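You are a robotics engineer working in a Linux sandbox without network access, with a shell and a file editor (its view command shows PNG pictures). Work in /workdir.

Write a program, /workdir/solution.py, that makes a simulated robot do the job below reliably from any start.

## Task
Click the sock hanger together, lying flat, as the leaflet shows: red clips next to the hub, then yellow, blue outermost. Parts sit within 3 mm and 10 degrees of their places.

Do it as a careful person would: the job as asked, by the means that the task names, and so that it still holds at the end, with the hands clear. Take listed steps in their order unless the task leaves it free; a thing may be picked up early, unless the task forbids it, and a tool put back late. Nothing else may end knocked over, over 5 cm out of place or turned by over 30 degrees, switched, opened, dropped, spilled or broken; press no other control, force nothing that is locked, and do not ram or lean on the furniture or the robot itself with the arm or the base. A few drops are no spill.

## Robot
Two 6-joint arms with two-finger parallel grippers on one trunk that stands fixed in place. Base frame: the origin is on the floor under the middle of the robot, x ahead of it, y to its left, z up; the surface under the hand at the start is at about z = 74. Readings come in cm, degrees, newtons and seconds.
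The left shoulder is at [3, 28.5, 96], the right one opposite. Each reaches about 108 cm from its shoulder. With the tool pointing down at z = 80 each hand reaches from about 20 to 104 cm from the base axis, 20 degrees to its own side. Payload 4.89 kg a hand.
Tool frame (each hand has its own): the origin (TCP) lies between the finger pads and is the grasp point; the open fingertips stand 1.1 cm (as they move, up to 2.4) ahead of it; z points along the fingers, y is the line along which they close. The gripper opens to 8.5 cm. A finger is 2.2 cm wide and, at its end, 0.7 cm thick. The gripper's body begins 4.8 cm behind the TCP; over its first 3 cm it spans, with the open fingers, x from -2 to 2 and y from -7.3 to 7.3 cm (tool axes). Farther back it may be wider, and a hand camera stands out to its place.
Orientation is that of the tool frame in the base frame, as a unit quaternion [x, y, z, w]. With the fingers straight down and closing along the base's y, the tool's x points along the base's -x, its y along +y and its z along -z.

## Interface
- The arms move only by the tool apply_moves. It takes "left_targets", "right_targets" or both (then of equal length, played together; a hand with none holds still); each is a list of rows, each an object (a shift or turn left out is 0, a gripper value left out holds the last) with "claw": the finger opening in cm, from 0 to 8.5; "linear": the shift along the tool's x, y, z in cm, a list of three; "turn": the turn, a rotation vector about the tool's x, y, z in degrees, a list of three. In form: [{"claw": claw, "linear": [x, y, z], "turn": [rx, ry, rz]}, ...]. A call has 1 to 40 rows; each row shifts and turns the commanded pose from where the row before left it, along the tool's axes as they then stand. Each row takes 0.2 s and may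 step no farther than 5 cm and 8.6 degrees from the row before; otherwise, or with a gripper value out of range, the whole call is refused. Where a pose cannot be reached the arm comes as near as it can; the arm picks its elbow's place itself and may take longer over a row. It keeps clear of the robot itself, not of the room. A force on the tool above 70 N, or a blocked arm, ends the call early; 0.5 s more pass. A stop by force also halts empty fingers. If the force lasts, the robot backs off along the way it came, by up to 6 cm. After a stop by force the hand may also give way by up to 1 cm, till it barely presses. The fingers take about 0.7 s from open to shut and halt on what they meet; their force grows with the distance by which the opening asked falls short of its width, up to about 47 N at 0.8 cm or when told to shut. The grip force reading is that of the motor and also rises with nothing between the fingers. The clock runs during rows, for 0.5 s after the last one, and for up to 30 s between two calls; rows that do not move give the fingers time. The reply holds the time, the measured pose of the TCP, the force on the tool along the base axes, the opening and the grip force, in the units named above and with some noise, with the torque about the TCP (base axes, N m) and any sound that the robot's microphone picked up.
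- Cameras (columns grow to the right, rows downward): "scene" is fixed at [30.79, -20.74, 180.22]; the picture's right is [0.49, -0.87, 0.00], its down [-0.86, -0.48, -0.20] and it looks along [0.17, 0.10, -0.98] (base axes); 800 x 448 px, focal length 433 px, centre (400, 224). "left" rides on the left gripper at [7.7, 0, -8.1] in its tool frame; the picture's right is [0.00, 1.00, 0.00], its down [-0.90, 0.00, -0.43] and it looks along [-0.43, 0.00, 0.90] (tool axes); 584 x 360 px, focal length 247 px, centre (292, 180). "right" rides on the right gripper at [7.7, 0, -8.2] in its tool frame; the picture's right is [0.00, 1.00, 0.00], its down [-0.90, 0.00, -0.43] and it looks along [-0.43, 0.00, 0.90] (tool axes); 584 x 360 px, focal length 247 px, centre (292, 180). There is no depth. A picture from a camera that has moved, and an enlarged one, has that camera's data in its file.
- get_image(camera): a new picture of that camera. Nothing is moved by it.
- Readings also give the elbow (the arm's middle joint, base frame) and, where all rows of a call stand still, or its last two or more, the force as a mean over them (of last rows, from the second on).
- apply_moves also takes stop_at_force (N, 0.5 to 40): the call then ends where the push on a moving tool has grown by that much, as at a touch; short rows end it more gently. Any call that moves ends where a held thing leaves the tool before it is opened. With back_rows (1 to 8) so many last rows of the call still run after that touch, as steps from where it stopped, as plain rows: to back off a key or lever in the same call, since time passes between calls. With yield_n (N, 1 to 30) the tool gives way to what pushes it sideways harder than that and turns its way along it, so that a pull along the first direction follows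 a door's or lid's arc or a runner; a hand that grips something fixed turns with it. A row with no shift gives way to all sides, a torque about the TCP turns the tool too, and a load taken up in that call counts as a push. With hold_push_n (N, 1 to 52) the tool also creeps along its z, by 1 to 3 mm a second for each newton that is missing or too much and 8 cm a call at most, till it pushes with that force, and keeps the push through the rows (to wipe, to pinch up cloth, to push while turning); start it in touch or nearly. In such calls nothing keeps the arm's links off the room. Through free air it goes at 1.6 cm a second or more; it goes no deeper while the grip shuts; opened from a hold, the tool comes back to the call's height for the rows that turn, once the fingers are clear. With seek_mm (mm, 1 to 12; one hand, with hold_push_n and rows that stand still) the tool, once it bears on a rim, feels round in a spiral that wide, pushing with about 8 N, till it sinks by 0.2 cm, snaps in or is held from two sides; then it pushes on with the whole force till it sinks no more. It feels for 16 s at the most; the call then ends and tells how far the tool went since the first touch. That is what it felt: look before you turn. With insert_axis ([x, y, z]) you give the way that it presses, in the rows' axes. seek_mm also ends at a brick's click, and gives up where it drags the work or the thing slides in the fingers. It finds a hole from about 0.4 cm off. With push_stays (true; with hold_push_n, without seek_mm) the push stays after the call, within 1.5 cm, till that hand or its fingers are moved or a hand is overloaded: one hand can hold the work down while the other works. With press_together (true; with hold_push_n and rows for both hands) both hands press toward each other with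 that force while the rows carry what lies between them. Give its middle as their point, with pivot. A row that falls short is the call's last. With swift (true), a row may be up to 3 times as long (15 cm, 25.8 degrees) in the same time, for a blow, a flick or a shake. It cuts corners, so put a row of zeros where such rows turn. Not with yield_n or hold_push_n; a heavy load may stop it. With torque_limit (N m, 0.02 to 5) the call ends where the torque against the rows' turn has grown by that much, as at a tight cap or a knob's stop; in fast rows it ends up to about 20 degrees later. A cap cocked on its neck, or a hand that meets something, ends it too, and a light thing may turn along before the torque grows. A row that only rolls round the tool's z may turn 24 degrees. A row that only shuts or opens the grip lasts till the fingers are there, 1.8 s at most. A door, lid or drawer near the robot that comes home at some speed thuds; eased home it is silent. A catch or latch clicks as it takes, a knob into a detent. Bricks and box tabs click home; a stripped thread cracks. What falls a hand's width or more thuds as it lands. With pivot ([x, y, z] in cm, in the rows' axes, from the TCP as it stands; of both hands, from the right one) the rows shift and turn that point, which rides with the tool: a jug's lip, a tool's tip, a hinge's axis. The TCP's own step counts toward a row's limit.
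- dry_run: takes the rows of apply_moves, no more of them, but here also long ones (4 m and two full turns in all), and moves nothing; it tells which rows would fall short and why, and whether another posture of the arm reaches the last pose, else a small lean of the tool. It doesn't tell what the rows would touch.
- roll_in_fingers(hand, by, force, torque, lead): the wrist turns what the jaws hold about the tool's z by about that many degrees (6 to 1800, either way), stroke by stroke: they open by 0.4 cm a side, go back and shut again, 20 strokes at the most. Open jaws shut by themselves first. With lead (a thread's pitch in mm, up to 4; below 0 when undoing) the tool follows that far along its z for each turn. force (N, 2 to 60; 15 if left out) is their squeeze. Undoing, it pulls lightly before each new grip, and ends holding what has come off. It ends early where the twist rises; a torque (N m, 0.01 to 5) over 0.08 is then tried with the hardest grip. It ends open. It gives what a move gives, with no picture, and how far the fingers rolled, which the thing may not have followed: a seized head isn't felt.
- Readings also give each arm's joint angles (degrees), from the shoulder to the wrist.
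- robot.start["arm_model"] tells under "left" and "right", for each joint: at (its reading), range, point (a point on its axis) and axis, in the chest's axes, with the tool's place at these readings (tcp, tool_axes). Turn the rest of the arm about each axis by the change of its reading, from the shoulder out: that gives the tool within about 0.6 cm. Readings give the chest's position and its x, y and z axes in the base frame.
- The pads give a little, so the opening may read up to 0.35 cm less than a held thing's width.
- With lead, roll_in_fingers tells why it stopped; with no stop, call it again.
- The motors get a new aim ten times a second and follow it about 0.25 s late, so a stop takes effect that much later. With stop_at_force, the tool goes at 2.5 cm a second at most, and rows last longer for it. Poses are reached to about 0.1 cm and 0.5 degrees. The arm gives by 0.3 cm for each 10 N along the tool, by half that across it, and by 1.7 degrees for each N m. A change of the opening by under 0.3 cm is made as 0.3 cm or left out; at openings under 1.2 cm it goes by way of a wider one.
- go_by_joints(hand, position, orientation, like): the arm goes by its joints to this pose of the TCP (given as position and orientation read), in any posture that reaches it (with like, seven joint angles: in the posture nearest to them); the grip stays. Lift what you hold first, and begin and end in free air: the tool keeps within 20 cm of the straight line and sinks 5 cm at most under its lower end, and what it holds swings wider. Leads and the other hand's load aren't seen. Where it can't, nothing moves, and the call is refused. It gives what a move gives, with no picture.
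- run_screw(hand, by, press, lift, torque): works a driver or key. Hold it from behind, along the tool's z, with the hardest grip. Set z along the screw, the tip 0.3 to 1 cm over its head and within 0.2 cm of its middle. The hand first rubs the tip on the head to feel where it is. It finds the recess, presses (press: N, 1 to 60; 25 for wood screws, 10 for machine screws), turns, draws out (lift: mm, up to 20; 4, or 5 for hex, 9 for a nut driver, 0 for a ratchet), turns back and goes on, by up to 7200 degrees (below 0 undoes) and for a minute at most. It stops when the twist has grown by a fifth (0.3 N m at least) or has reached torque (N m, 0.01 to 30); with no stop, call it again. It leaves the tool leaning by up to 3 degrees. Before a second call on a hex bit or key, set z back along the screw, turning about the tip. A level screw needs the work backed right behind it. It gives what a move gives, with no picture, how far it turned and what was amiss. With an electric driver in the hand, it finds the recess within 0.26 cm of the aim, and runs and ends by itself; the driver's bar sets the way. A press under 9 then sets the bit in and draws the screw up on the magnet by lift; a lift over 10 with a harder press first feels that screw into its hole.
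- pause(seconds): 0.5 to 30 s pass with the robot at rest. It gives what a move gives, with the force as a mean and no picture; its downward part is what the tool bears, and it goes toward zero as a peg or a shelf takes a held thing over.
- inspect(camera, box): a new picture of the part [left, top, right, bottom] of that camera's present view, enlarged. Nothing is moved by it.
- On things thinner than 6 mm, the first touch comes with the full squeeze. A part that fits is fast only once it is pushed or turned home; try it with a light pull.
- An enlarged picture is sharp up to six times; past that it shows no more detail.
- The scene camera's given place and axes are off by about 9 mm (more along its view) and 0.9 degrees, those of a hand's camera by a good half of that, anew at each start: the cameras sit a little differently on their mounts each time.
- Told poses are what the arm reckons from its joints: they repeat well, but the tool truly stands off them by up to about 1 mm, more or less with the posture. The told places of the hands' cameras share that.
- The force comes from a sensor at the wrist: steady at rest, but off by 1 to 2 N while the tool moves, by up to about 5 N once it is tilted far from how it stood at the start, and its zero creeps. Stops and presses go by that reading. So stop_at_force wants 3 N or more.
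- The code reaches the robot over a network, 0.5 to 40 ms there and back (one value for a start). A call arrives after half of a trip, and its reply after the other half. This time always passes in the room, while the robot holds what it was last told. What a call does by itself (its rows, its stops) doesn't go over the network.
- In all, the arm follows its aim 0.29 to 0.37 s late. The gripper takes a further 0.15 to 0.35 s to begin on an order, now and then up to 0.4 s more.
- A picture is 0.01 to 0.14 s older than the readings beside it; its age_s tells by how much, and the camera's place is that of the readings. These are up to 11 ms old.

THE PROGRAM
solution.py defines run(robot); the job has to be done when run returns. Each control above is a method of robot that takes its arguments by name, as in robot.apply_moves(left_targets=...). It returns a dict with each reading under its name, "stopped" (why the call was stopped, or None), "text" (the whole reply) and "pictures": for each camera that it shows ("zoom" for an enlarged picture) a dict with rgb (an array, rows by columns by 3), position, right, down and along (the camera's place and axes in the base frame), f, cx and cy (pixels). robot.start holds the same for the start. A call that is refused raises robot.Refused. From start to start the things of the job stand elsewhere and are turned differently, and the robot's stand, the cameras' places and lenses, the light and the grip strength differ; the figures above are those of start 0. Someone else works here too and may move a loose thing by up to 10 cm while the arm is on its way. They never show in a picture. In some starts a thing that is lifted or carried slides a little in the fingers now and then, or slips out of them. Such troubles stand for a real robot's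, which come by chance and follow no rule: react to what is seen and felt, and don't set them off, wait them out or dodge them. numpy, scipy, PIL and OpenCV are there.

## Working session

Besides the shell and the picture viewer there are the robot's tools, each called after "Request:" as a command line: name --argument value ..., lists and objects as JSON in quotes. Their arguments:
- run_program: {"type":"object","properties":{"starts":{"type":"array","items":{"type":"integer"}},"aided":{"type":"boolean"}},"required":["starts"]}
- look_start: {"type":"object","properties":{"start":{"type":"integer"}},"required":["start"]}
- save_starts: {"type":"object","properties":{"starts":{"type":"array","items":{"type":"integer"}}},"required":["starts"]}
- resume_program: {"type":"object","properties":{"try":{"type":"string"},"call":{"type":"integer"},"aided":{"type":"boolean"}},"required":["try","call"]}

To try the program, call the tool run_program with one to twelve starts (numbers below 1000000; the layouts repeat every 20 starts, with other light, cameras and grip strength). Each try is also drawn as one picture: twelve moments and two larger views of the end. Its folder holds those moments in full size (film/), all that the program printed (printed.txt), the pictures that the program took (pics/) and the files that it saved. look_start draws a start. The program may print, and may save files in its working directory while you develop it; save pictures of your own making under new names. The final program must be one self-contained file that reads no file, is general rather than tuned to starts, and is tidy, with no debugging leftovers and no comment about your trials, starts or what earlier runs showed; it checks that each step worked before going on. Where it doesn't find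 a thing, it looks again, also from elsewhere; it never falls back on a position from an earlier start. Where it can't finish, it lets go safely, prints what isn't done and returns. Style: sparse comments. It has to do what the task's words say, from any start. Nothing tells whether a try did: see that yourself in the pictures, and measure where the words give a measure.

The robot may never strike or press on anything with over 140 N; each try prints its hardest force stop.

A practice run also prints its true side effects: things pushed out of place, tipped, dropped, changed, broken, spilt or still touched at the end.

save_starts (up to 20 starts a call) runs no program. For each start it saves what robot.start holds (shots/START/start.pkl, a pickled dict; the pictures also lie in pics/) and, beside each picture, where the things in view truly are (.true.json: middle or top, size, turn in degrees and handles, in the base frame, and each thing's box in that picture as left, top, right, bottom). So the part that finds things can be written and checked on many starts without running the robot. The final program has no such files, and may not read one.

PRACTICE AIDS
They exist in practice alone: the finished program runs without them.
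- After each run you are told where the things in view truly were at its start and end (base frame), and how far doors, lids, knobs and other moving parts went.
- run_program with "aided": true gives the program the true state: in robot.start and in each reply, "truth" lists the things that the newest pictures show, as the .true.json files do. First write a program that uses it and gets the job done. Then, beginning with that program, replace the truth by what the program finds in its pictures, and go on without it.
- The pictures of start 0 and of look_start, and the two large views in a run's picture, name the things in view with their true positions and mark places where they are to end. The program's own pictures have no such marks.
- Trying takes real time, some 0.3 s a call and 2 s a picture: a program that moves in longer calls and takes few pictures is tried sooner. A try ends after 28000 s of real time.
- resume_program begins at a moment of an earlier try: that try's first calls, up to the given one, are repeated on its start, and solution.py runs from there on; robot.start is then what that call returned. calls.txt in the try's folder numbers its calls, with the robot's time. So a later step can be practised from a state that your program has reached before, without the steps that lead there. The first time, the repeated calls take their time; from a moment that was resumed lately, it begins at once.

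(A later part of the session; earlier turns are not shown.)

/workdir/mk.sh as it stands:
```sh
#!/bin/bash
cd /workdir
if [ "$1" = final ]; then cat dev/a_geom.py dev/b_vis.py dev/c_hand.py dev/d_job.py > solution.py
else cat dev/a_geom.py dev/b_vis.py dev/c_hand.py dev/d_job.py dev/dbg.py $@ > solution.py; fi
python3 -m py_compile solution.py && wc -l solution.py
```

```bash
cd /workdir; cat dev/a_geom.py
```

```text
"""Clicks the sock hanger together. Lengths are in cm, forces in N; poses are 4x4 matrices."""
import copy

import cv2
import numpy as np
from numpy.linalg import inv, norm
from scipy.optimize import least_squares
from scipy.spatial import ConvexHull
from scipy.spatial.transform import Rotation

UP = np.array([0.0, 0.0, 1.0])
DOWN = np.diag([-1.0, 1.0, -1.0, 1.0])
DEG = np.pi / 180


def unit(v):
    v = np.asarray(v, float)
    return v / (norm(v, axis=-1, keepdims=True) + 1e-12)


def frame(p=(0, 0, 0), yaw=0.0, rot=None):
    T = np.eye(4)
    T[:3, 3] = p
    T[:3, :3] = Rotation.from_rotvec(UP * yaw * DEG).as_matrix() if rot is None else rot
    return T


def nudge(d):
    return frame(d[:3], rot=Rotation.from_rotvec(d[3:]).as_matrix())


def spin(axis, degrees):
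    return frame(rot=Rotation.from_euler(axis, degrees, degrees=True).as_matrix())


def gap(T):
    return np.r_[T[:3, 3], Rotation.from_matrix(T[:3, :3]).as_rotvec()]


def at(T, points):
    return np.asarray(points, float) @ T[:3, :3].T + T[:3, 3]


def raised(T, dz):
    return frame((0, 0, dz)) @ T


def yaw_of(T):
    return np.arctan2(T[1, 0] - T[0, 1], T[0, 0] + T[1, 1]) / DEG


def tilt_of(T):
    return np.arccos(np.clip(T[2, 2], -1, 1)) / DEG


def levelled(T, z):
    return frame((*T[:2, 3], z), yaw_of(T))


def about(point, turn):
    return frame(point) @ turn @ frame(-np.asarray(point))


def wrap(degrees):
    return (degrees + 180) % 360 - 180


def rect(x0, x1, y0, y1):
    (x0, x1), (y0, y1) = sorted((x0, x1)), sorted((y0, y1))
    return [(x0, y0), (x1, y0), (x1, y1), (x0, y1)]


# ---------------------------------------------------------------- shapes of the parts

class Shape:
    """Points on a part's edges, with the faces that meet there, and its convex pieces."""

    def __init__(self):
        self.rows, self.solids, self.outlines = [], [], []

    def edge(self, a, b, n1, n2, rounding=0.0, pitch=0.15):
        a, b = np.array(a, float), np.array(b, float)
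        length = norm(b - a)
        n = max(1, round((length - 2 * rounding) / (pitch if length < 4 else 2 * pitch)))
        end = min(0.3, (rounding + 0.04) / length)
        for t in end + (1 - 2 * end) * (np.arange(n) + 0.5) / n:
            self.rows.append(np.r_[a + t * (b - a), unit(b - a), unit(n1), unit(n2), rounding])

    def ring(self, centre, radius, n1, n2, n, rounding=0.0, arc=(0, 360)):
        for a in (arc[0] + (arc[1] - arc[0]) * (np.arange(n) + 0.5) / n) * DEG:
            out = np.array([np.cos(a), np.sin(a), 0])
            faces = [unit(k[0] * out + k[1] * UP) for k in (n1, n2)]
            self.rows.append(np.r_[centre + radius * out, np.cross(UP, out), faces[0], faces[1], rounding])

    def prism(self, poly, z0, z1, rounding=0.0, inset=0.0, edges='top bottom posts', roof=(0, 1)):
        low = np.c_[np.array(poly, float), np.full(len(poly), z0)]
        out = np.cross(unit(np.roll(low, -1, 0) - low), UP)
        before = np.roll(out, 1, 0)
        high = low + UP * (z1 - z0) - inset * (out + before) / (1 + (out * before).sum(1))[:, None]
        side = unit(out * (z1 - z0) + UP * inset)
        for i in range(len(low)):
            j = (i + 1) % len(low)
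            if 'top' in edges:
                self.edge(high[i], high[j], out[i] * roof[0] + UP * roof[1], side[i], rounding)
            if 'bottom' in edges:
                self.edge(low[i], low[j], -UP, side[i], rounding)
            if 'posts' in edges:
                self.edge(low[i], high[i], side[i - 1], side[i], rounding)
        self.solids.append(np.r_[np.c_[side, (side * low).sum(1)], [[0, 0, 1, z1], [0, 0, -1, -z0]]])
        self.outlines.append(np.r_[low, high])

    def stud(self, x, y, hx, hy, z0, z1, z2, chamfer):
        base = rect(x - hx, x + hx, y - hy, y + hy)
        self.prism(base, z0, z1, roof=(z2 - z1, chamfer))
        self.prism(base, z1, z2, inset=chamfer, edges='top')

    def tab(self, x0, x1, y0, y1, hx, hy, z0, z1):
        """A block with an eye through it at the origin."""
        self.prism(rect(x0, x1, y0, y1), z0, z1, 0.1)
        self.solids.pop()
        for bar in ((x0, -hx, y0, y1), (hx, x1, y0, y1), (x0, x1, y0, -hy), (x0, x1, hy, y1)):
            self.prism(rect(*bar), z0, z1, edges='')
        corners = np.array(rect(-hx, hx, -hy, hy))
        for a, b in zip(corners, np.roll(corners, -1, 0)):
            for z, face in ((z1, UP), (z0, -UP)):
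                self.edge([*a, z], [*b, z], face, [*-(a + b), 0], pitch=0.07)

    def disc(self, radius, z0, z1, n, chamfer=0.0):
        self.ring(UP * z0, radius, (0, -1), (1, 0), n)
        self.ring(UP * (z1 - chamfer), radius, (1, 0), (1, 1) if chamfer else (0, 1), n)
        if chamfer:
            self.ring(UP * z1, radius - chamfer, (0, 1), (1, 1), n // 3)
        a = np.arange(16) * np.pi / 8
        self.prism(radius * np.c_[np.cos(a), np.sin(a)], z0, z1 - chamfer, edges='')

    def finish(self, skin):
        rows = np.array(self.rows)
        self.point, self.along, self.n1, self.n2 = (rows[:, k:k + 3] for k in (0, 3, 6, 9))
        self.rounding = rows[:, 12]
        self.corners = np.concatenate(self.outlines)
        self.middle = (self.corners.min(0) + self.corners.max(0)) / 2
        self.radius = norm((self.corners - self.middle)[:, :2], axis=1).max()
        self.skin = np.array(skin, float).reshape(-1, 3)
        return self


def joined(pieces):
    s = Shape()
    for shape, T in pieces:
        turn = T[:3, :3].T
        s.rows += list(np.c_[at(T, shape.point), shape.along @ turn, shape.n1 @ turn, shape.n2 @ turn, shape.rounding])
        s.solids += [np.c_[p[:, :3] @ turn, p[:, 3] + p[:, :3] @ turn @ T[:3, 3]] for p in shape.solids]
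        s.outlines += [at(T, outline) for outline in shape.outlines]
    return s.finish([])


def hub_shape():
    s = Shape()
    s.disc(3.5, 0, 0.445, 72)
    s.disc(0.4, 0.445, 2.1, 12, 0.12)
    studs = [(2.1, 0), (-2.1, 0), (0, 2.4)]
    for x, y in studs:
        s.stud(x, y, 0.6, 0.45, 0.445, 1.16, 1.35, 0.115)
    s.prism([(2, -1.4), (-2, -1.4), (-2, -2.6), (-1.07, -3.15), (0, -3.34), (1.07, -3.15), (2, -2.6)], 0.445, 1.42, 0.1)
    return s.finish([(x + d, y, 1.35) for x, y in studs for d in (-0.2, 0, 0.2)])


def arm_shape(side):
    s = Shape()
    s.tab(*sorted((-1.2 * side, 2 * side)), -1.1, 1.1, 0.65, 0.5, 0.49, 1.4)
    near, far = 1.6 * side, 15.8 * side
    s.prism(rect(near, far, -1.6, 1.08), 0, 0.46, 0.1, edges='bottom')
    s.edge((near, -1.6, 0.46), (far, -1.6, 0.46), UP, (0, -1, 0), 0.1)
    s.edge((far, -1.6, 0.46), (far, 0.3, 0.46), UP, (side, 0, 0), 0.1)
    s.edge((near, -1.6, 0.46), (near, -1.1, 0.46), UP, (-side, 0, 0), 0.1)
    s.prism(rect(1.9 * side, far, 0.32, 1.08), 0, 1.35, 0.1, edges='top posts')
    for x in (5, 9.5, 14):
        s.stud(x * side, -0.8, 0.354, 0.354, 0.46, 1.035, 1.19, 0.1)
    return s.finish([(x * side, 0.7, 1.35) for x in (-0.9, 1.2, 3.3, 7.2, 11.7, 15)])


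def hook_shape():
    s = Shape()
    s.tab(-1.15, 1.15, -1.15, 1.6, 0.65, 0.5, 0.49, 1.4)
    s.prism(rect(-0.49, 0.49, 1.5, 5.08), 0.03, 1.14, 0.1)
    for z, k in ((0.03, -1), (1.14, 1)):
        s.ring((0, 7.23, z), 2.9, (1, 0), (0, k), 50, 0.1, (-75, 170))
        s.ring((0, 7.23, z), 2.0, (-1, 0), (0, k), 40, 0.1, (-80, 170))
    arc = np.linspace(-90, 174, 12) * DEG
    for a, b in zip(arc, arc[1:]):
        piece = ((2.05, a), (2.9, a), (2.9, b), (2.05, b))
        s.prism([(r * np.cos(t), 7.2 + r * np.sin(t)) for r, t in piece], 0, 1.14, edges='')
    return s.finish([(2.45 * np.cos(t), 7.2 + 2.45 * np.sin(t), 1.14) for t in arc[:-1]] + [(0, y, 1.14) for y in (1, 2, 3)])


def cover_shape():
    s = Shape()
    s.disc(2.71, 0, 1.01, 72, 0.2)
    return s.finish([(x, y, 1) for x in (-1.3, 0, 1.3) for y in (-1.3, 0, 1.3)])


def clip_shape():
    s = Shape()
    s.tab(-0.9, 0.9, -1.2, 0.85, 0.4, 0.4, 0.47, 1.16)
    body = [(-0.9, -1.1), (-0.9, -4.82), (-0.55, -7), (0.55, -7), (0.9, -4.82), (0.9, -1.1)]
    s.prism(body, 0, 1.16, edges='bottom posts')
    for a, b in zip(body, body[1:]):
        s.edge((*a, 1.16), (*b, 1.16), UP, (b[1] - a[1], a[0] - b[0], 0))
    for k in (1, -1):
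        for z, face in ((1.16, UP), (0, -UP)):
            s.edge((0.466 * k, -1.1, z), (0.25 * k, -3.3, z), face, (-k, 0, 0))
    s.ring((0, -3.6, 1.16), 0.32, (1, 0), (0, 1), 12)
    return s.finish([(x, y, 1.16) for x in (-0.6, 0.6) for y in (0.6, -0.7, -2.5, -3.5, -4.5)])


SHAPES = {'hub': hub_shape(), 'left arm': arm_shape(-1), 'right arm': arm_shape(1),
          'hook': hook_shape(), 'cover': cover_shape(), 'clip': clip_shape()}


def tip(width):
    """How far the fingertips stand ahead of the TCP at this opening."""
    return np.sqrt(5.75 ** 2 - (width / 2 - 0.55) ** 2) - 3.32


def gripper_shape(width):
    s, end, half = Shape(), tip(width), width / 2
    for k in (1, -1):
        s.prism(rect(-1.1, 1.1, k * half, k * (half + 0.75)), end - 3.9, end, edges='')
        s.prism(rect(-0.9, 0.9, k * (half + 0.7), k * (half + 1.4)), end - 4, end - 0.6, edges='')
        link = [(x, k * y, z) for x in (-1.5, 1.5)
                for y, z in ((half + 0.2, end - 3.8), (half + 4, end - 3.8), (0.6, -6), (7.5, -6))]
        s.solids.append(ConvexHull(link).equations * (1, 1, 1, -1))
    s.prism(rect(-2, 2, -7.5, 7.5), -14, -4.8, edges='')
    return s


def blocked(points, eye, solids, grow=0.0):
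    """Which of the points the solids hide from the eye."""
    hit, ray = np.zeros(len(points), bool), eye - points
    for planes in solids:
        room, rate = planes[:, 3] + grow - points @ planes[:, :3].T, ray @ planes[:, :3].T
        t = room / np.where(np.abs(rate) < 1e-9, 1e-9, rate)
        hit |= np.where(rate < 0, t, 0).max(1) < np.where(rate >= 0, t, 1).min(1)
    return hit
```

```bash
cd /workdir; cat dev/b_vis.py; cat dev/dbg.py dev/sab.py dev/cam.py; cat lg.sh dev/tr.py
```

```text
# ---------------------------------------------------------------- seeing

CELL = 0.25
# How far a fit may shift (cm) and turn (rad) a part from where it is expected.
FIRM = (0.05, 0.05, 0.02, 0.005, 0.005, 0.02)
FLAT = (2, 2, 0.03, 0.01, 0.01, 0.3)
LEVEL = (2, 2, 0.6, 0.03, 0.03, 0.3)
LOOSE = (2, 2, 0.6, 0.1, 0.1, 0.3)
GRID = np.dstack(np.meshgrid(np.arange(20, 105, CELL), np.arange(-75, 75, CELL), indexing='ij'))


def square(side):
    return np.ones((side, side), np.uint8)


def stamp(pieces, size=GRID.shape[:2], origin=GRID[0, 0]):
    """The cells that these shapes cover, seen from above."""
    canvas = np.zeros(size, np.uint8)
    for shape, pose in pieces:
        for outline in shape.outlines:
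            corners = np.round((at(pose, outline)[:, :2] - origin)[:, ::-1] / CELL * 8).astype(np.int32)
            cv2.fillConvexPoly(canvas, cv2.convexHull(corners), 1, shift=3)
    return canvas


def distances(cells):
    """For each marked cell, how far it is to the nearest unmarked one."""
    return CELL * cv2.distanceTransform(cells.astype(np.uint8), cv2.DIST_L2, 5)


def read_map(cells, points):
    k = np.clip(np.round((points[..., :2] - GRID[0, 0]) / CELL).astype(int), 0, np.array(cells.shape) - 1)
    return cells[k[..., 0], k[..., 1]]


def tint(rgb, colour):
    """How strongly pixels show a colour; near zero or below for wood and grey."""
    r, g, b = np.moveaxis(np.asarray(rgb, np.float32), -1, 0)
    light = np.maximum(np.maximum(r, g), b) + 25
    if colour == 'teal':
        return (g - r - np.maximum(b - g, 0) - np.maximum(g - b, 0) / 2) / light
    if colour == 'blue':
        return (np.minimum(b - r, 2 * (b - g))) / light
    if colour == 'red':
        return (r - g - np.abs(g - b)) / light
    if colour == 'yellow':
        return (g - b - 1.5 * np.abs(r - g)) / light
    dark = np.minimum(r, b) + 25
    return np.log(dark / 280) / 2 + 0.6 * dark / light


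class View:
    """A picture with its camera's pose, and the shapes that stand in the way."""

    def __init__(self, picture, fix, blockers=()):
        self.rgb, self.f = picture['rgb'], picture['f']
        self.centre = np.array([picture['cx'], picture['cy']]) - 0.5
        axes = np.array([picture['right'], picture['down'], picture['along']]).T
        self.told = frame(picture['position'], rot=Rotation.from_matrix(axes).as_matrix())
        self.pose = self.told @ fix
        self.blockers = list(blockers)
        c = self.rgb.astype(np.float32)
        self.tones = cv2.GaussianBlur(np.dstack(
            [c.mean(2), 1.5 * (c[..., 0] - c[..., 1]), 1.5 * (c[..., 2] - c[..., :2].mean(2))]), (0, 0), 0.8)

    def pixel(self, in_camera):
        return self.f * in_camera[..., :2] / np.maximum(in_camera[..., 2:], 0.5) + self.centre

    def project(self, points):
        return self.pixel(at(inv(self.pose), points))

    def scale(self, point):
        return self.f / max(1.0, at(inv(self.pose), point)[2])

    def shows(self, points, blockers=()):
        u, (h, w) = self.project(points), self.rgb.shape[:2]
        ok = (u[:, 0] > 4) & (u[:, 0] < w - 5) & (u[:, 1] > 4) & (u[:, 1] < h - 5)
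        for shape, pose in [*self.blockers, *blockers]:
            back = inv(pose)
            ok[ok] = ~blocked(at(back, points[ok]), at(back, self.pose[:3, 3]), shape.solids, 0.08)
        return ok

    def edges(self, shape, pose, blockers=()):
        """The edge points that should show: in the part's frame, in the picture, and their normals there."""
        to_camera = inv(self.pose) @ pose
        eye = inv(to_camera)[:3, 3]
        sight = unit(eye - shape.point)
        f1, f2 = (sight * shape.n1).sum(1), (sight * shape.n2).sum(1)
        rim, ridge = (f1 > 0) != (f2 > 0), unit(shape.n1 + shape.n2)
        ok = (np.maximum(f1, f2) > 0.12) & (rim | (shape.rounding == 0))
        ok[ok] = ~blocked((shape.point + 0.03 * ridge + 0.02 * sight)[ok], eye, shape.solids)
        graze = unit(np.cross(shape.along, sight))
        graze *= np.sign((graze * ridge).sum(1))[:, None]
        points = shape.point + shape.rounding[:, None] * (graze - shape.n1 - shape.n2)
        ok[ok] = self.shows(at(pose, points[ok]), blockers)
        u = self.pixel(at(to_camera, points[ok]))
        t = unit(self.pixel(at(to_camera, (points + 0.01 * shape.along)[ok])) - u)
        return points[ok], u, np.c_[-t[:, 1], t[:, 0]]

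    def steps(self, u, normal, reach):
        """Offset and strength of the likeliest step in tone along each normal."""
        k = int(np.ceil(reach)) + 2
        s, side = np.arange(-k, k + 1.0), normal[:, ::-1] * (-1, 1)
        profile = 0
        for shift in (-2, 0, 2):
            grid = ((u + shift * side)[:, None] + s[:, None] * normal[:, None]).astype(np.float32)
            profile = profile + cv2.remap(self.tones, grid, None, cv2.INTER_LINEAR, borderMode=cv2.BORDER_REPLICATE)
        slope = norm(profile[:, 2:] - profile[:, :-2], axis=2) / 6
        a, b, c, s = slope[:, :-2], slope[:, 1:-1], slope[:, 2:], s[2:-2]
        merit = np.where((b >= a) & (b > c) & (b > 2), np.sqrt(b) * np.exp(-(s / reach) ** 2), 0)
        pick = np.arange(len(u)), merit.argmax(1)
        a, b, c = a[pick], b[pick], c[pick]
        return s[pick[1]] + np.clip((a - c) / 2 / np.minimum(a - 2 * b + c, -1e-6), -0.5, 0.5), b * (merit[pick] > 0)

    def colour_at(self, shape, pose, blockers=()):
        points = at(pose, shape.skin)
        u = np.round(self.project(points[self.shows(points, blockers)])).astype(int)
        return np.median(self.rgb[u[:, 1], u[:, 0]], axis=0) if len(u) else None

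    def scan(self, shape, guess, shifts, turns, grain, blockers=(), keep=3):
        """The poses, among these shifts and turns of a guess, whose edges best match the picture."""
        blur = max(0.8, 0.5 * grain * self.scale(at(guess, shape.middle)))
        smooth = cv2.GaussianBlur(self.tones, (0, 0), blur)
        gx, gy = (cv2.Sobel(smooth, cv2.CV_32F, *d) * (blur + 0.6) / 8 for d in ((1, 0), (0, 1)))
        tensor = np.dstack([(gx * gx - gy * gy).sum(2), 2 * (gx * gy).sum(2)])
        found = []
        for turn in turns:
            pose = turn @ guess
            points, _, n = self.edges(shape, pose, blockers)
            if len(points) < 20:
                continue
            every = slice(None, None, 1 + len(points) // 250)
            points, n = at(pose, points[every]), n[every]
            grid = self.project(points[None] + shifts[:, None]).astype(np.float32)
            t = cv2.remap(tensor, grid, None, cv2.INTER_LINEAR)
            across = t[..., 0] * (n[:, 0] ** 2 - n[:, 1] ** 2) + t[..., 1] * 2 * n[:, 0] * n[:, 1]
            across = np.sqrt(np.maximum(across, 0))
            merit = (across / (across + 10)).mean(1)
            found += [(merit[k], frame(shifts[k]) @ pose) for k in np.argsort(-merit)[:12]]
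        best = []
        for _, pose in sorted(found, key=lambda item: -item[0]):
            if all(norm(at(pose, shape.corners) - at(other, shape.corners), axis=1).mean() > 2.5 * grain for other in best):
                best.append(pose)
            if len(best) == keep:
                break
        return best

    def fit(self, shape, pose, prior, spread, blockers=(), reaches=(0.2, 0.14, 0.1, 0.07, 0.05, 0.05)):
        """Pulls a pose onto the picture's edges; spread says how far it may leave the prior."""
        stiff = np.diag(np.asarray(spread, float) ** -2)
        for reach in reaches:
            points, u, n = self.edges(shape, pose, blockers)
            if len(points) < 20:
                return Match(pose, 0.0, np.zeros((6, 6)), len(points))
            to_camera = inv(self.pose) @ pose
            q = at(to_camera, points)
            k = self.f / np.median(q[:, 2])
            offset, strength = self.steps(u, n, max(1.5, reach * k))
            pull = (np.c_[n, -(n * q[:, :2]).sum(1) / q[:, 2]] * self.f / q[:, 2:]) @ to_camera[:3, :3]
            J, move, soft = np.c_[pull, np.cross(points, pull)], np.zeros(6), max(0.7, 0.3 * reach * k)
            for power in (0.5, 0.5, 1, 2, 2):
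                w = np.minimum(strength / 12, 1) / (1 + ((offset - J @ move) / soft) ** 2) ** power / (3 * soft) ** 2
                info = J.T @ (w[:, None] * J)
                move = np.linalg.solve(info + stiff, J.T @ (w * offset) - stiff @ gap(inv(prior) @ pose))
            pose = pose @ nudge(move)
        agree = (strength > 0) & (np.abs(offset - J @ move) < max(1.0, 0.025 * k))
        return Match(pose, agree.mean(), info, len(points))

    def best(self, shape, guesses, grain, spread, blockers):
        reaches = (2 * grain, 1.4 * grain, grain, 0.1, 0.07, 0.05, 0.05)
        matches = [self.fit(shape, pose, pose, spread, blockers, reaches) for pose in guesses]
        return likeliest(matches)

    def find(self, shape, guess, span=0.8, yaws=(0, -3, 3), spread=FLAT, blockers=()):
        """The best match for a part that lies about as guessed."""
        middle = at(guess, shape.middle)
        grain = max(0.1, span / 12, 1.5 / self.scale(middle))
        line = np.arange(-np.ceil(span / grain), np.ceil(span / grain) + 1) * grain
        shifts = np.array([(x, y, 0) for x in line for y in line])
        turns = [about(middle, frame(yaw=yaw)) for yaw in yaws]
        return self.best(shape, self.scan(shape, guess, shifts, turns, grain, blockers), grain, spread, blockers)

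    def find_held(self, shape, held, spread=FIRM):
        """The best match for a part between the pads, which it may have slid or pivoted along."""
        guess = self.tool @ held
        match = self.best(shape, [guess], 0.1, spread, ())
        if match.score > 0.92:
            return match
        match = match.unless(self.best(shape, [guess], 0.1, LOOSE, ()))
        if match.score > 0.8:
            return match
        line = np.arange(-12, 13) * 0.12
        shifts = np.array([(x, 0, z) for x in line for z in line[8:]]) @ self.tool[:3, :3].T
        turns = [self.tool @ spin('y', pitch) @ inv(self.tool) for pitch in range(-30, 31, 3)]
        return match.unless(self.best(shape, self.scan(shape, guess, shifts, turns, 0.12, keep=6), 0.12, LOOSE, ()))

    def plan(self, z):
        """The picture laid out on the grid at this height, and the cells that it shows."""
        points = np.dstack([GRID, np.full(GRID.shape[:2], z)])
        rgb = cv2.remap(self.rgb, self.project(points).astype(np.float32), None, cv2.INTER_LINEAR)
        seen = self.shows(points[::2, ::2].reshape(-1, 3)).reshape(len(GRID) // 2, -1).astype(np.uint8)
        return rgb, cv2.erode(cv2.resize(seen, GRID.shape[1::-1]), square(3)) > 0

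    def spot(self, shape, colour, z, ignore, keep=3):
        """Rough poses where the picture has this colour in this outline, likeliest first."""
        rgb, seen = self.plan(z + 0.8)
        seen &= ~ignore
        if seen.sum() < 500:
            return []
        shade = tint(rgb, colour)
        usual = np.median(shade[seen])
        shade = np.clip(shade - (usual if colour == 'white' else max(usual, 0.03)), 0, 0.6 if colour == 'white' else 0.3) * seen
        half = int(shape.radius / CELL) + 6
        poses = [frame(yaw=yaw) @ frame(-shape.middle * (1, 1, 0))
                 for yaw in np.linspace(0, 360, 1 if colour == 'white' else int(9 * shape.radius), endpoint=False)]
        top, which = np.full(seen.shape, -1.0), np.zeros(seen.shape, int)
        for k, pose in enumerate(poses):
            inside = stamp([(shape, pose)], (2 * half + 1,) * 2, -half * CELL)
            ring = cv2.dilate(inside, square(7)) - cv2.dilate(inside, square(3))
            merit = cv2.filter2D(shade, -1, inside / inside.sum() - ring / ring.sum())
            which[merit > top] = k
            top = np.maximum(top, merit)
        found = []
        while len(found) < keep and top.max() > 0.05:
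            cell = np.unravel_index(top.argmax(), top.shape)
            found.append((top[cell], frame((*GRID[cell], z)) @ poses[which[cell]]))
            top[cv2.dilate(stamp([(shape, found[-1][1])]), square(9)) > 0] = -1
        return found

    def wood(self, z):
        """The cells that show the table top's warm colour, and those where an edge runs."""
        rgb, seen = self.plan(z)
        c = cv2.GaussianBlur(rgb.astype(np.float32), (0, 0), 1.2)
        fingers = (c.max(2) < 55) & (cv2.erode(seen.astype(np.uint8), square(33)) == 0)
        seen = cv2.erode((seen & ~fingers).astype(np.uint8), square(13)) > 0
        warmth = (c[..., 0] + c[..., 1] - 2 * c[..., 2]) / (c[..., 0] + c[..., 1] + 30)
        light = np.log(c.mean(2) + 20)
        slope = np.hypot(cv2.Sobel(light, cv2.CV_32F, 1, 0), cv2.Sobel(light, cv2.CV_32F, 0, 1)) / 8
        usual = np.percentile(warmth[seen & (norm(GRID - (58, 0), axis=2) < 30)], 70)
        return seen & (warmth > 0.7 * usual), seen & (slope > 0.07)


class Match:
    def __init__(self, pose, score, info, count):
        self.pose, self.score, self.info, self.count = pose, score, info, count
        self.evidence = (score - 0.4) * np.sqrt(count)

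    def unless(self, other):
        """This match, unless the other is clearly better."""
        return other if other.evidence > self.evidence + 1.2 else self


def likeliest(matches):
    return max(matches, key=lambda match: match.evidence, default=Match(np.eye(4), 0.0, np.zeros((6, 6)), 0))




# ================= development hooks
import os as _os, pickle as _pickle, time as _time, sys as _sys, traceback as _tb
_N=[0]; _LOG=open('log.txt','w'); _T0=_time.time()
def log(*a): print(*a,file=_LOG,flush=True)
_print=print
def print(*a,**k):
    _print(*a,**k)
    if 'file' not in k: log('>>>',*a)
def overlay(view,items,name):
    img=view.rgb.copy()
    for (shape,pose,bl),col in zip(items,[(255,0,255),(255,128,0),(0,0,255)]*4):
        for q in view.edges(shape,pose,bl)[1]:
            cv2.circle(img,tuple(np.round(q*8).astype(int)),6,col,-1,cv2.LINE_AA,3)
    _N[0]+=1
    cv2.imwrite('ov%03d_%s.jpg'%(_N[0],name.replace(' ','_')),img[...,::-1])
def f3(T):
    g=gap(T); return '[%.2f %.2f %.2f | %.1f %.1f %.1f]'%(*g[:3],*g[3:]/DEG)
def _kind(shape): return next((k for k,s in SHAPES.items() if s is shape),'joined')
_VIEWS=[]
def _wrap(cls,name,after):
    f=getattr(cls,name)
    def g(self,*a,**k):
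        r=f(self,*a,**k); fr=_sys._getframe(1)
        while fr.f_code.co_name in('<genexpr>','likeliest'): fr=fr.f_back
        after(self,r,fr.f_code.co_name,*a,**k); return r
    setattr(cls,name,g)
def _a(v,m,who,shape,guess,*a,**k):
    overlay(v,[(shape,m.pose,k.get('blockers',()))],who+'_'+_kind(shape))
    log('  ov%03d'%_N[0],who,_kind(shape),'score %.2f n %d'%(m.score,m.count),'moved',f3(inv(guess)@m.pose),'at',np.round(m.pose[:3,3],2),'yaw %.1f tilt %.1f'%(yaw_of(m.pose),tilt_of(m.pose)))
_wrap(View,'find',_a)
def _a(v,m,who,shape,held,*a):
    overlay(v,[(shape,m.pose,())],who+'_held_'+_kind(shape))
    log('  ov%03d'%_N[0],who,'held',_kind(shape),'score %.2f n %d'%(m.score,m.count),'moved',f3(inv(v.tool@held)@m.pose))
_wrap(View,'find_held',_a)
def _a(h,r,who,poses,claw=None,**k):
    extra=[l for l in r['text'].split('\n') if l.startswith(('heard','stopped'))]
    fr=_sys._getframe(2); names=[]
    while fr and len(names)<3:
        if fr.f_code.co_name not in('g','persist'): names.append(fr.f_code.co_name)
        fr=fr.f_back
    log('    t%.0f'%r['time'],h.name[0],'<'.join(names),np.round(h.pose[:3,3],2),'yaw %.0f'%yaw_of(h.pose@DOWN),'miss',np.round(h.pose[:3,3]-poses[-1][:3,3],2),'F',h.force,'w',h.width,r['stopped'] or '',extra or '')
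_wrap(Hand,'play',_a)
def _a(h,v,who,*a,**k):
    _VIEWS.append(dict(hand=h.name,who=who,n=_N[0]+1,jpg=cv2.imencode('.png',v.rgb)[1],f=v.f,centre=v.centre,told=v.told,pose=v.pose,tool=v.tool,width=h.width,table=h.table))
_wrap(Hand,'look',_a)
def _a(j,r,who,hand): log('calibrated',hand.name,f3(hand.fix),'table %.2f'%hand.table)
_wrap(Job,'calibrate',_a)
_ls=least_squares
def least_squares(*a,**k):
    r=_ls(*a,**k); log('  residual %.1f'%np.abs(r.fun).max()); return r
def _a(j,r,who):
    cv2.imwrite('map.png',np.dstack([j.bare*120,j.bare*120+stamp(j.others())*100,np.clip(j.leaflet*20,0,255).astype(np.uint8)])[::-1,::-1]); log('survey lost',[p.name for p in j.parts if p.lost])
_wrap(Job,'survey',_a)
def _a(j,r,who,hand,part): log('  CHECK',part.name,r)
_wrap(Job,'on_seat',_a)
def _a(j,r,who,part): log('MOUNTED',part.name,'real %.0f'%(_time.time()-_T0))
_wrap(Job,'mount',_a)
def _a(j,r,who,hand,part,held): log('  THREAD',r,'above seat',f3(inv(part.target())@hand.pose@held))
_wrap(Job,'thread',_a)
_run=run
def run(robot):
    try: _run(robot)
    except Exception: log(_tb.format_exc()); raise
    finally:
        _pickle.dump(_VIEWS,open('views.pkl','wb'))


# ================= practice-only sabotage
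_done=set(); _rng=[None]; MODE=[None]
_init=Job.__init__
def _i(self,robot):
    _init(self,robot)
    seed=int(abs(robot.start['left_position'][0]*1000+robot.start['right_position'][1]*77)); _rng[0]=np.random.default_rng(seed)
    MODE[0]=MODES.get(int(_os.getcwd().split('start')[-1]),'none'); log('MODE',MODE[0],_os.getcwd())
    if MODE[0]=='rank':
        for k in GRIPS:
            if len(GRIPS[k])>1 and k!='hub': GRIPS[k][0]=(1000,)+GRIPS[k][0][1:]
Job.__init__=_i
_thread=Job.thread
def thread(self,hand,part,held):
    rng=_rng[0]
    if part.name in _done or MODE[0]=='none' or (part.kind=='clip' and rng.random()<(0.4 if MODE[0]=='drop' else 0.7)):
        _done.add(part.name); return _thread(self,hand,part,held)
    _done.add(part.name)
    if MODE[0]=='drop':
        a=raised(hand.aim,part.lift); t=rng.uniform(0.05,1)
        v=self.vantage(hand,part,held); goal=hand.between(a,raised(v,max(0,a[2,3]-v[2,3])),[t])[0]
        hand.move(a,goal); hand.grip(hand.width+0.8); log('SABOTAGE dropped',part.name,'at %.2f'%t)
        self.keep_hold(hand,held)
    return _thread(self,hand,part,held)
Job.thread=thread
_mount=Job.mount
def mount(self,part):
    rng=_rng[0]
    if MODE[0]=='shove' and part.name+'s' not in _done and rng.random()<0.45 and not self.hub.lost:
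        _done.add(part.name+'s')
        hand=self.use(self.nearest_hand(self.hub.pose)); room=self.room(self.others(*self.hanger()))
        body=np.concatenate([at(p.pose,p.shape.corners) for p in self.hanger()])
        for _ in range(300):
            sh=at(frame(yaw=rng.uniform(0,360)),(rng.uniform(1,9),0,0)); yaw=rng.uniform(-20,20)
            T=frame(sh)@about(self.hub.pose[:3,3],frame(yaw=yaw))
            if read_map(room,at(T,body)).min()>0: break
        tool=tool_at((*self.hub.pose[:2,3],body[:,2].max()+tip(0)),0)
        hand.travel(raised(tool,1),0); hand.feel(raised(tool,-2),4)
        hand.play(hand.between(hand.aim,T@hand.aim,np.linspace(0,1,20)),hold_push_n=5); hand.aim=hand.pose
        hand.move(raised(hand.aim,6)); log('SABOTAGE shoved',np.round(sh,1),round(yaw))
    return _mount(self,part)
Job.mount=mount

_CAM={401:(0.8,-0.8,2.1,1,-1,1),402:(-0.8,0.8,-2.1,-1,1,1),404:(0.9,0.9,-1.6,1,1,-1),409:(-0.9,-0.9,1.6,-1,-1,-1)}.get(int(_os.getcwd().split('start')[-1]))
_vi=View.__init__
def _v(self,picture,fix,blockers=()):
    _vi(self,picture,fix,blockers)
    if _CAM:
        self.told=self.told@nudge(np.array(_CAM)*(1,1,1,DEG,DEG,DEG)); self.pose=self.told@fix
View.__init__=_v
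#!/bin/bash
sed 's/stopped in row [0-9]* ([a-z]* hand): the force on the tool changed.*/FORCE/; s/stopped in row [0-9]* ([a-z]* hand): \(.\{30\}\).*/\1/; s/<click<mount//; s/<mount<do//; s/  */ /g' /workdir/runs/$1/log.txt | cut -c1-${W:-150}
import sys,numpy as np
for l in open(sys.argv[1]):
    t=l.split(); f=lambda i,n:np.array(t[i:i+n],float)
    H,L,R,K,C=f(2,3),f(6,3),f(10,3),f(14,3),f(18,12).reshape(6,2)
    def loc(p,yaw):
        a=np.radians(yaw); return (p-H[:2])@np.array([[np.cos(a),-np.sin(a)],[np.sin(a),np.cos(a)]])
    c=loc(C,H[2]); c=c[np.argsort(c[:,0])]
    e=c-np.c_[[-16.1,-11.6,-7.1,7.1,11.6,16.1],[-3.875]*6]
    arms=loc(np.array([L[:2],R[:2]]),H[2])-[(-9.4,-0.25),(9.4,-0.25)]
    print(t[0],'clip dy mm',np.round(e[:,1]*10,1),'dx',np.round(e[:,0]*10,1),'arms',np.round(arms[:,1]*10,1),'hook',np.round((loc(K[:2],H[2])-(0,6.85))*10,1),'yaw',L[2]-H[2],R[2]-H[2],'worst %.1f'%(10*np.hypot(*e.T).max()))
```

```bash
cd /workdir; ./mk.sh final; cp solution.py /tmp/solution_final_v1.py; cp -r dev /tmp/dev_before_fixes; W=170 ./lg.sh 024_start24 | grep -n "SABOTAGE\|>>>\|MOUNTED\|CHECK\|survey" | head -70
```

```text
1239 solution.py
3: t6 l move<travel<survey [ 41.99 21.99 107.98] yaw 0 miss [-0.01 -0.01 -0.02] F [0.1 0.2 0.4] w 8.51 
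15: t15 l move<travel<survey [ 66.02 22. 107.98] yaw 0 miss [ 0.02 0. -0.02] F [-0.7 -0.2 0.2] w 8.51 
18: t23 r move<travel<survey [ 41.96 -22.01 107.99] yaw 0 miss [-0.04 -0.01 -0.01] F [ 0.1 -0.2 -0.2] w 8.51 
19: t26 r move<travel<survey [ 66.01 -22.1 107.94] yaw 0 miss [ 0.01 -0.1 -0.06] F [ 0.3 -0.3 -0.4] w 8.51 
20:survey lost ['right arm']
98: t102 l move<travel<survey [ 42.05 21.98 107.95] yaw 0 miss [ 0.05 -0.02 -0.04] F [-0.1 0.7 0.1] w 8.51 
108: t110 l move<travel<survey [ 66.01 22.08 107.94] yaw 0 miss [ 0.01 0.08 -0.05] F [-0.2 0. 0.2] w 8.51 
115: t120 r move<travel<survey [ 42.02 -21.93 108.02] yaw -0 miss [0.02 0.07 0.04] F [ 0.1 -0.4 -0.5] w 8.48 
116: t122 r move<travel<survey [ 66.04 -21.93 108.01] yaw -0 miss [0.04 0.07 0.03] F [-0.5 0.4 0. ] w 8.48 
117:survey lost []
128:SABOTAGE dropped right arm at 0.17
131:>>> Trying again: the right arm slipped out
178: CHECK right arm True
179:MOUNTED right arm real 283
189:SABOTAGE dropped left arm at 0.96
192:>>> Trying again: the left arm slipped out
221: CHECK left arm True
222:MOUNTED left arm real 366
232:SABOTAGE dropped hook at 0.90
235:>>> Trying again: the hook slipped out
263: CHECK hook True
264:MOUNTED hook real 433
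274:SABOTAGE dropped cover at 0.47
277:>>> Trying again: the cover slipped out
331: CHECK cover True
332:MOUNTED cover real 503
343:SABOTAGE dropped red clip of the right arm at 0.47
346:>>> Trying again: the red clip of the right arm slipped out
390: CHECK red clip of the right arm True
391:MOUNTED red clip of the right arm real 581
401:SABOTAGE dropped red clip of the left arm at 1.00
404:>>> Trying again: the red clip of the left arm slipped out
446: CHECK red clip of the left arm True
447:MOUNTED red clip of the left arm real 666
471: CHECK yellow clip of the right arm True
472:MOUNTED yellow clip of the right arm real 724
482:SABOTAGE dropped yellow clip of the left arm at 0.17
485:>>> Trying again: the yellow clip of the left arm slipped out
519:>>> Trying again: the fingers did not get the yellow clip of the left arm
533:>>> Trying again: the fingers did not get the yellow clip of the left arm
546:>>> Trying again: the yellow clip of the left arm needs another grip
571: CHECK yellow clip of the left arm True
572:MOUNTED yellow clip of the left arm real 895
584:>>> Trying again: the blue clip of the right arm slipped out
617:>>> Trying again: the blue clip of the right arm needs another grip
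641: CHECK blue clip of the right arm True
642:MOUNTED blue clip of the right arm real 1015
652:SABOTAGE dropped blue clip of the left arm at 0.43
655:>>> Trying again: the blue clip of the left arm slipped out
687:>>> Trying again: the fingers did not get the blue clip of the left arm
699:>>> Trying again: the fingers did not get the blue clip of the left arm
711:>>> Trying again: the fingers did not get the blue clip of the left arm
723:>>> Trying again: the fingers did not get the blue clip of the left arm
732:>>> Trying again: the blue clip of the left arm had to be drawn clear
734: t779 l move<travel<survey [ 42.02 21.82 108.02] yaw 0 miss [ 0.02 -0.18 0.03] F [-0.1 0.5 0.2] w 8.51 
735: t782 l move<travel<survey [ 66.11 21.91 107.99] yaw 0 miss [ 0.11 -0.09 0. ] F [-0.2 0.1 1. ] w 8.51 
738: t790 r move<travel<survey [ 42.06 -22.07 107.86] yaw 0 miss [ 0.06 -0.07 -0.12] F [0.4 0.3 0.5] w 8.51 
739: t793 r move<travel<survey [ 66.08 -22.02 107.87] yaw 0 miss [ 0.08 -0.02 -0.11] F [0. 0.1 0.2] w 8.51 
740:survey lost []
772: CHECK blue clip of the left arm True
789: CHECK blue clip of the left arm False
790:>>> Trying again: the blue clip of the left arm is not on its seat
827:>>> Trying again: the fingers did not get the blue clip of the left arm
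841:>>> Trying again: the fingers did not get the blue clip of the left arm
855:>>> Trying again: the fingers did not get the blue clip of the left arm
869:>>> Trying again: the fingers did not get the blue clip of the left arm
878:>>> Trying again: the blue clip of the left arm had to be drawn clear
879: t967 l move<travel<survey [ 41.93 21.87 107.87] yaw 0 miss [-0.07 -0.13 -0.12] F [ 0.4 -0.8 0.6] w 8.51 
882: t971 l move<travel<survey [ 65.87 21.92 107.93] yaw 0 miss [-0.13 -0.08 -0.06] F [ 0. -0.1 0.4] w 8.51 
884: t978 r move<travel<survey [ 41.99 -22.01 108.05] yaw 0 miss [-0.01 -0.01 0.07] F [0.6 0.1 0.1] w 8.51 
```

```bash
cd /workdir; W=170 ./lg.sh 024_start19 | grep -n "SABOTAGE\|>>>\|MOUNTED\|CHECK\|survey" | head -50; cat dev/base.py dev/resume.py dev/mont.py
```

```text
3: t6 l move<travel<survey [ 41.99 22.02 107.99] yaw 0 miss [-0.01 0.02 -0.01] F [-0.2 0.1 0.2] w 8.53 
17: t15 l move<travel<survey [ 65.99 22.04 108.02] yaw 0 miss [-0.01 0.04 0.02] F [-0.2 0. -0.2] w 8.53 
21: t23 r move<travel<survey [ 41.98 -21.97 107.97] yaw 0 miss [-0.02 0.03 -0.03] F [-0.1 0.1 0.3] w 8.53 
22: t26 r move<travel<survey [ 65.97 -21.94 107.98] yaw 0 miss [-0.03 0.06 -0.02] F [-0.3 -0.2 0.3] w 8.53 
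23:survey lost []
112: t116 l move<travel<survey [ 42.11 22.12 107.87] yaw 0 miss [ 0.11 0.12 -0.09] F [-0.3 -0.1 0.1] w 8.53 
123: t124 l move<travel<survey [ 66.11 22.13 107.91] yaw 0 miss [ 0.11 0.13 -0.05] F [ 0.2 -0.2 -0.4] w 8.53 
127: t132 r move<travel<survey [ 42. -21.96 107.92] yaw 0 miss [ 0. 0.04 -0.07] F [ 0. -0.1 -0.1] w 8.53 
128: t134 r move<travel<survey [ 66.02 -22.05 107.98] yaw 0 miss [ 0.02 -0.05 -0.01] F [-0.1 0.2 -0.1] w 8.53 
129:survey lost []
140:SABOTAGE dropped right arm at 0.39
143:>>> Trying again: the right arm slipped out
174:>>> Trying again: the right arm needs another grip
205:>>> Trying again: the right arm needs another grip
236:>>> Trying again: the right arm needs another grip
267:>>> Trying again: the right arm needs another grip
298:>>> Trying again: the right arm needs another grip
299: t305 l move<travel<survey [ 42.08 21.89 107.98] yaw 0 miss [ 0.08 -0.11 0.02] F [-0.1 -0.4 -0.4] w 8.53 
310: t314 l move<travel<survey [ 66.07 22. 107.86] yaw 0 miss [ 0.07 0. -0.1 ] F [-0.2 -0.2 -0.2] w 8.53 
317: t323 r move<travel<survey [ 41.99 -22.01 107.96] yaw 0 miss [-0.01 -0.01 -0.03] F [ 0.2 -0.3 -0.4] w 8.53 
319: t327 r move<travel<survey [ 66. -22.06 107.89] yaw 0 miss [ 0. -0.06 -0.1 ] F [-0.7 -0.1 -0.6] w 8.53 
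321:survey lost ['right arm']
364:>>> Trying again: the right arm needs another grip
395:>>> Trying again: the right arm needs another grip
442:>>> Trying again: the right arm needs another grip
489:>>> Trying again: the right arm needs another grip
520:>>> Trying again: the right arm needs another grip
551:>>> Trying again: the right arm needs another grip
552: t538 l move<travel<survey [ 41.94 21.94 107.89] yaw 0 miss [-0.06 -0.06 -0.07] F [ 0.4 -0.4 0.3] w 8.49 
563: t546 l move<travel<survey [ 65.98 21.95 107.96] yaw 0 miss [-0.02 -0.05 0. ] F [-0.1 -0.4 0.4] w 8.49 
570: t556 r move<travel<survey [ 41.9 -21.98 107.96] yaw 0 miss [-0.1 0.02 -0.03] F [-0.1 -0.4 0.2] w 8.53 
572: t559 r move<travel<survey [ 65.95 -21.94 107.96] yaw 0 miss [-0.05 0.06 -0.03] F [-0.3 0.4 -0.2] w 8.53 
573:survey lost ['right arm']
621:>>> Trying again: the right arm needs another grip
652:>>> Trying again: the right arm needs another grip
683:>>> Trying again: the right arm needs another grip
714:>>> Trying again: the right arm needs another grip
745:>>> Trying again: the right arm needs another grip
808:>>> Trying again: the right arm needs another grip
809: t769 l move<travel<survey [ 41.95 22.05 107.92] yaw 0 miss [-0.05 0.05 -0.04] F [-0.5 0.6 0.7] w 8.53 
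820: t779 l move<travel<survey [ 65.99 22.04 107.91] yaw 0 miss [-0.01 0.04 -0.05] F [-0.4 0.4 0.6] w 8.53 
827: t788 r move<travel<survey [ 41.93 -21.98 107.92] yaw 0 miss [-0.07 0.02 -0.07] F [-0.3 -0.7 -0.3] w 8.53 
829: t792 r move<travel<survey [ 65.94 -22.03 107.97] yaw 0 miss [-0.06 -0.03 -0.02] F [-0.7 -0.8 -0.1] w 8.53 
830:survey lost ['right arm']
862:>>> Trying again: the right arm needs another grip
893:>>> Trying again: the right arm needs another grip
924:>>> Trying again: the right arm needs another grip
955:>>> Trying again: the right arm needs another grip
986:>>> Trying again: the right arm needs another grip
987:>>> Stopped: the right arm needs another grip
import numpy as np, pickle
from scipy.spatial.transform import Rotation as Rot
DOWN = np.diag([-1.0, 1.0, -1.0])
def rz(a): return Rot.from_euler('z', a, degrees=True).as_matrix()
def ry(a): return Rot.from_euler('y', a, degrees=True).as_matrix()
def rx(a): return Rot.from_euler('x', a, degrees=True).as_matrix()
class B:
    def __init__(s, robot):
        s.r = robot; s.last = robot.start; s.log=[]
    def pose(s, h):
        return np.array(s.last[h+'_position'], float), Rot.from_quat(s.last[h+'_orientation']).as_matrix()
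    def rows(s, p0, R0, p1, R1, step=4.0, astep=8.0, claw=None, n=None):
        rv = Rot.from_matrix(R0.T @ R1).as_rotvec(degrees=True)
        n = n or max(1, int(np.ceil(np.linalg.norm(p1-p0)/step)), int(np.ceil(np.linalg.norm(rv)/astep)))
        out=[]; R=R0
        for i in range(n):
            row={'linear':(R.T@(p1-p0)/n).tolist(),'turn':(rv/n).tolist()}
            if claw is not None: row['claw']=claw
            out.append(row); R=R@Rot.from_rotvec(rv/n,degrees=True).as_matrix()
        return out
    def go(s, h, p, R=None, claw=None, step=4.0, **kw):
        p0,R0=s.pose(h)
        R=R0 if R is None else R
        rows=s.rows(p0,R0,np.array(p,float),R,step=step,claw=claw)
        s.last=s.r.apply_moves(**{h+'_targets':rows},**kw)
        p1,R1=s.pose(h)
        print('go',h,np.round(p,2),'err',np.round(p1-p,2),np.round(Rot.from_matrix(R1@R.T).as_rotvec(degrees=True),2),'F',s.last[h+'_wrist_force'],'w',s.last[h+'_gripper_width'],s.last['stopped'],'t',s.last['time'])
        return s.last
    def snap(s,h,name,box=None):
        r=s.r.get_image(camera=h) if box is None else s.r.inspect(camera=h,box=box)
        pic=r['pictures'][h if box is None else 'zoom']
        s.log.append((name,pic,{k:v for k,v in r.items() if k!='pictures'}))
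        return pic
    def save(s):
        pickle.dump(s.log,open('log.pkl','wb'))
def proj(pic,P):
    d=np.asarray(P,float)-np.array(pic['position'])
    z=d@np.array(pic['along'])
    return np.stack([pic['cx']+pic['f']*(d@np.array(pic['right']))/z,pic['cy']+pic['f']*(d@np.array(pic['down']))/z],-1)


class _Proxy:
    def __init__(self,robot,start): self._r,self.start=robot,start
    def __getattr__(self,k): return getattr(self._r,k)
_init0=Job.__init__
def _i0(self,robot):
    _init0(self,_Proxy(robot,_pickle.load(open('/workdir/shots/15/start.pkl','rb'))))
    r=robot.pause(seconds=0.5)
    for h in self.hands: h.read(r); h.aim=h.pose
Job.__init__=_i0
import sys
from PIL import Image
out=sys.argv[1]; cols=int(sys.argv[2]); rot=int(sys.argv[3]); fs=sys.argv[4:]
ims=[Image.open(f).convert('RGB').rotate(rot,expand=True) for f in fs]
w=max(i.width for i in ims); h=max(i.height for i in ims)
W=Image.new('RGB',(w*cols,h*((len(ims)+cols-1)//cols)))
for k,i in enumerate(ims): W.paste(i,((k%cols)*w,(k//cols)*h))
W.save(out)
```

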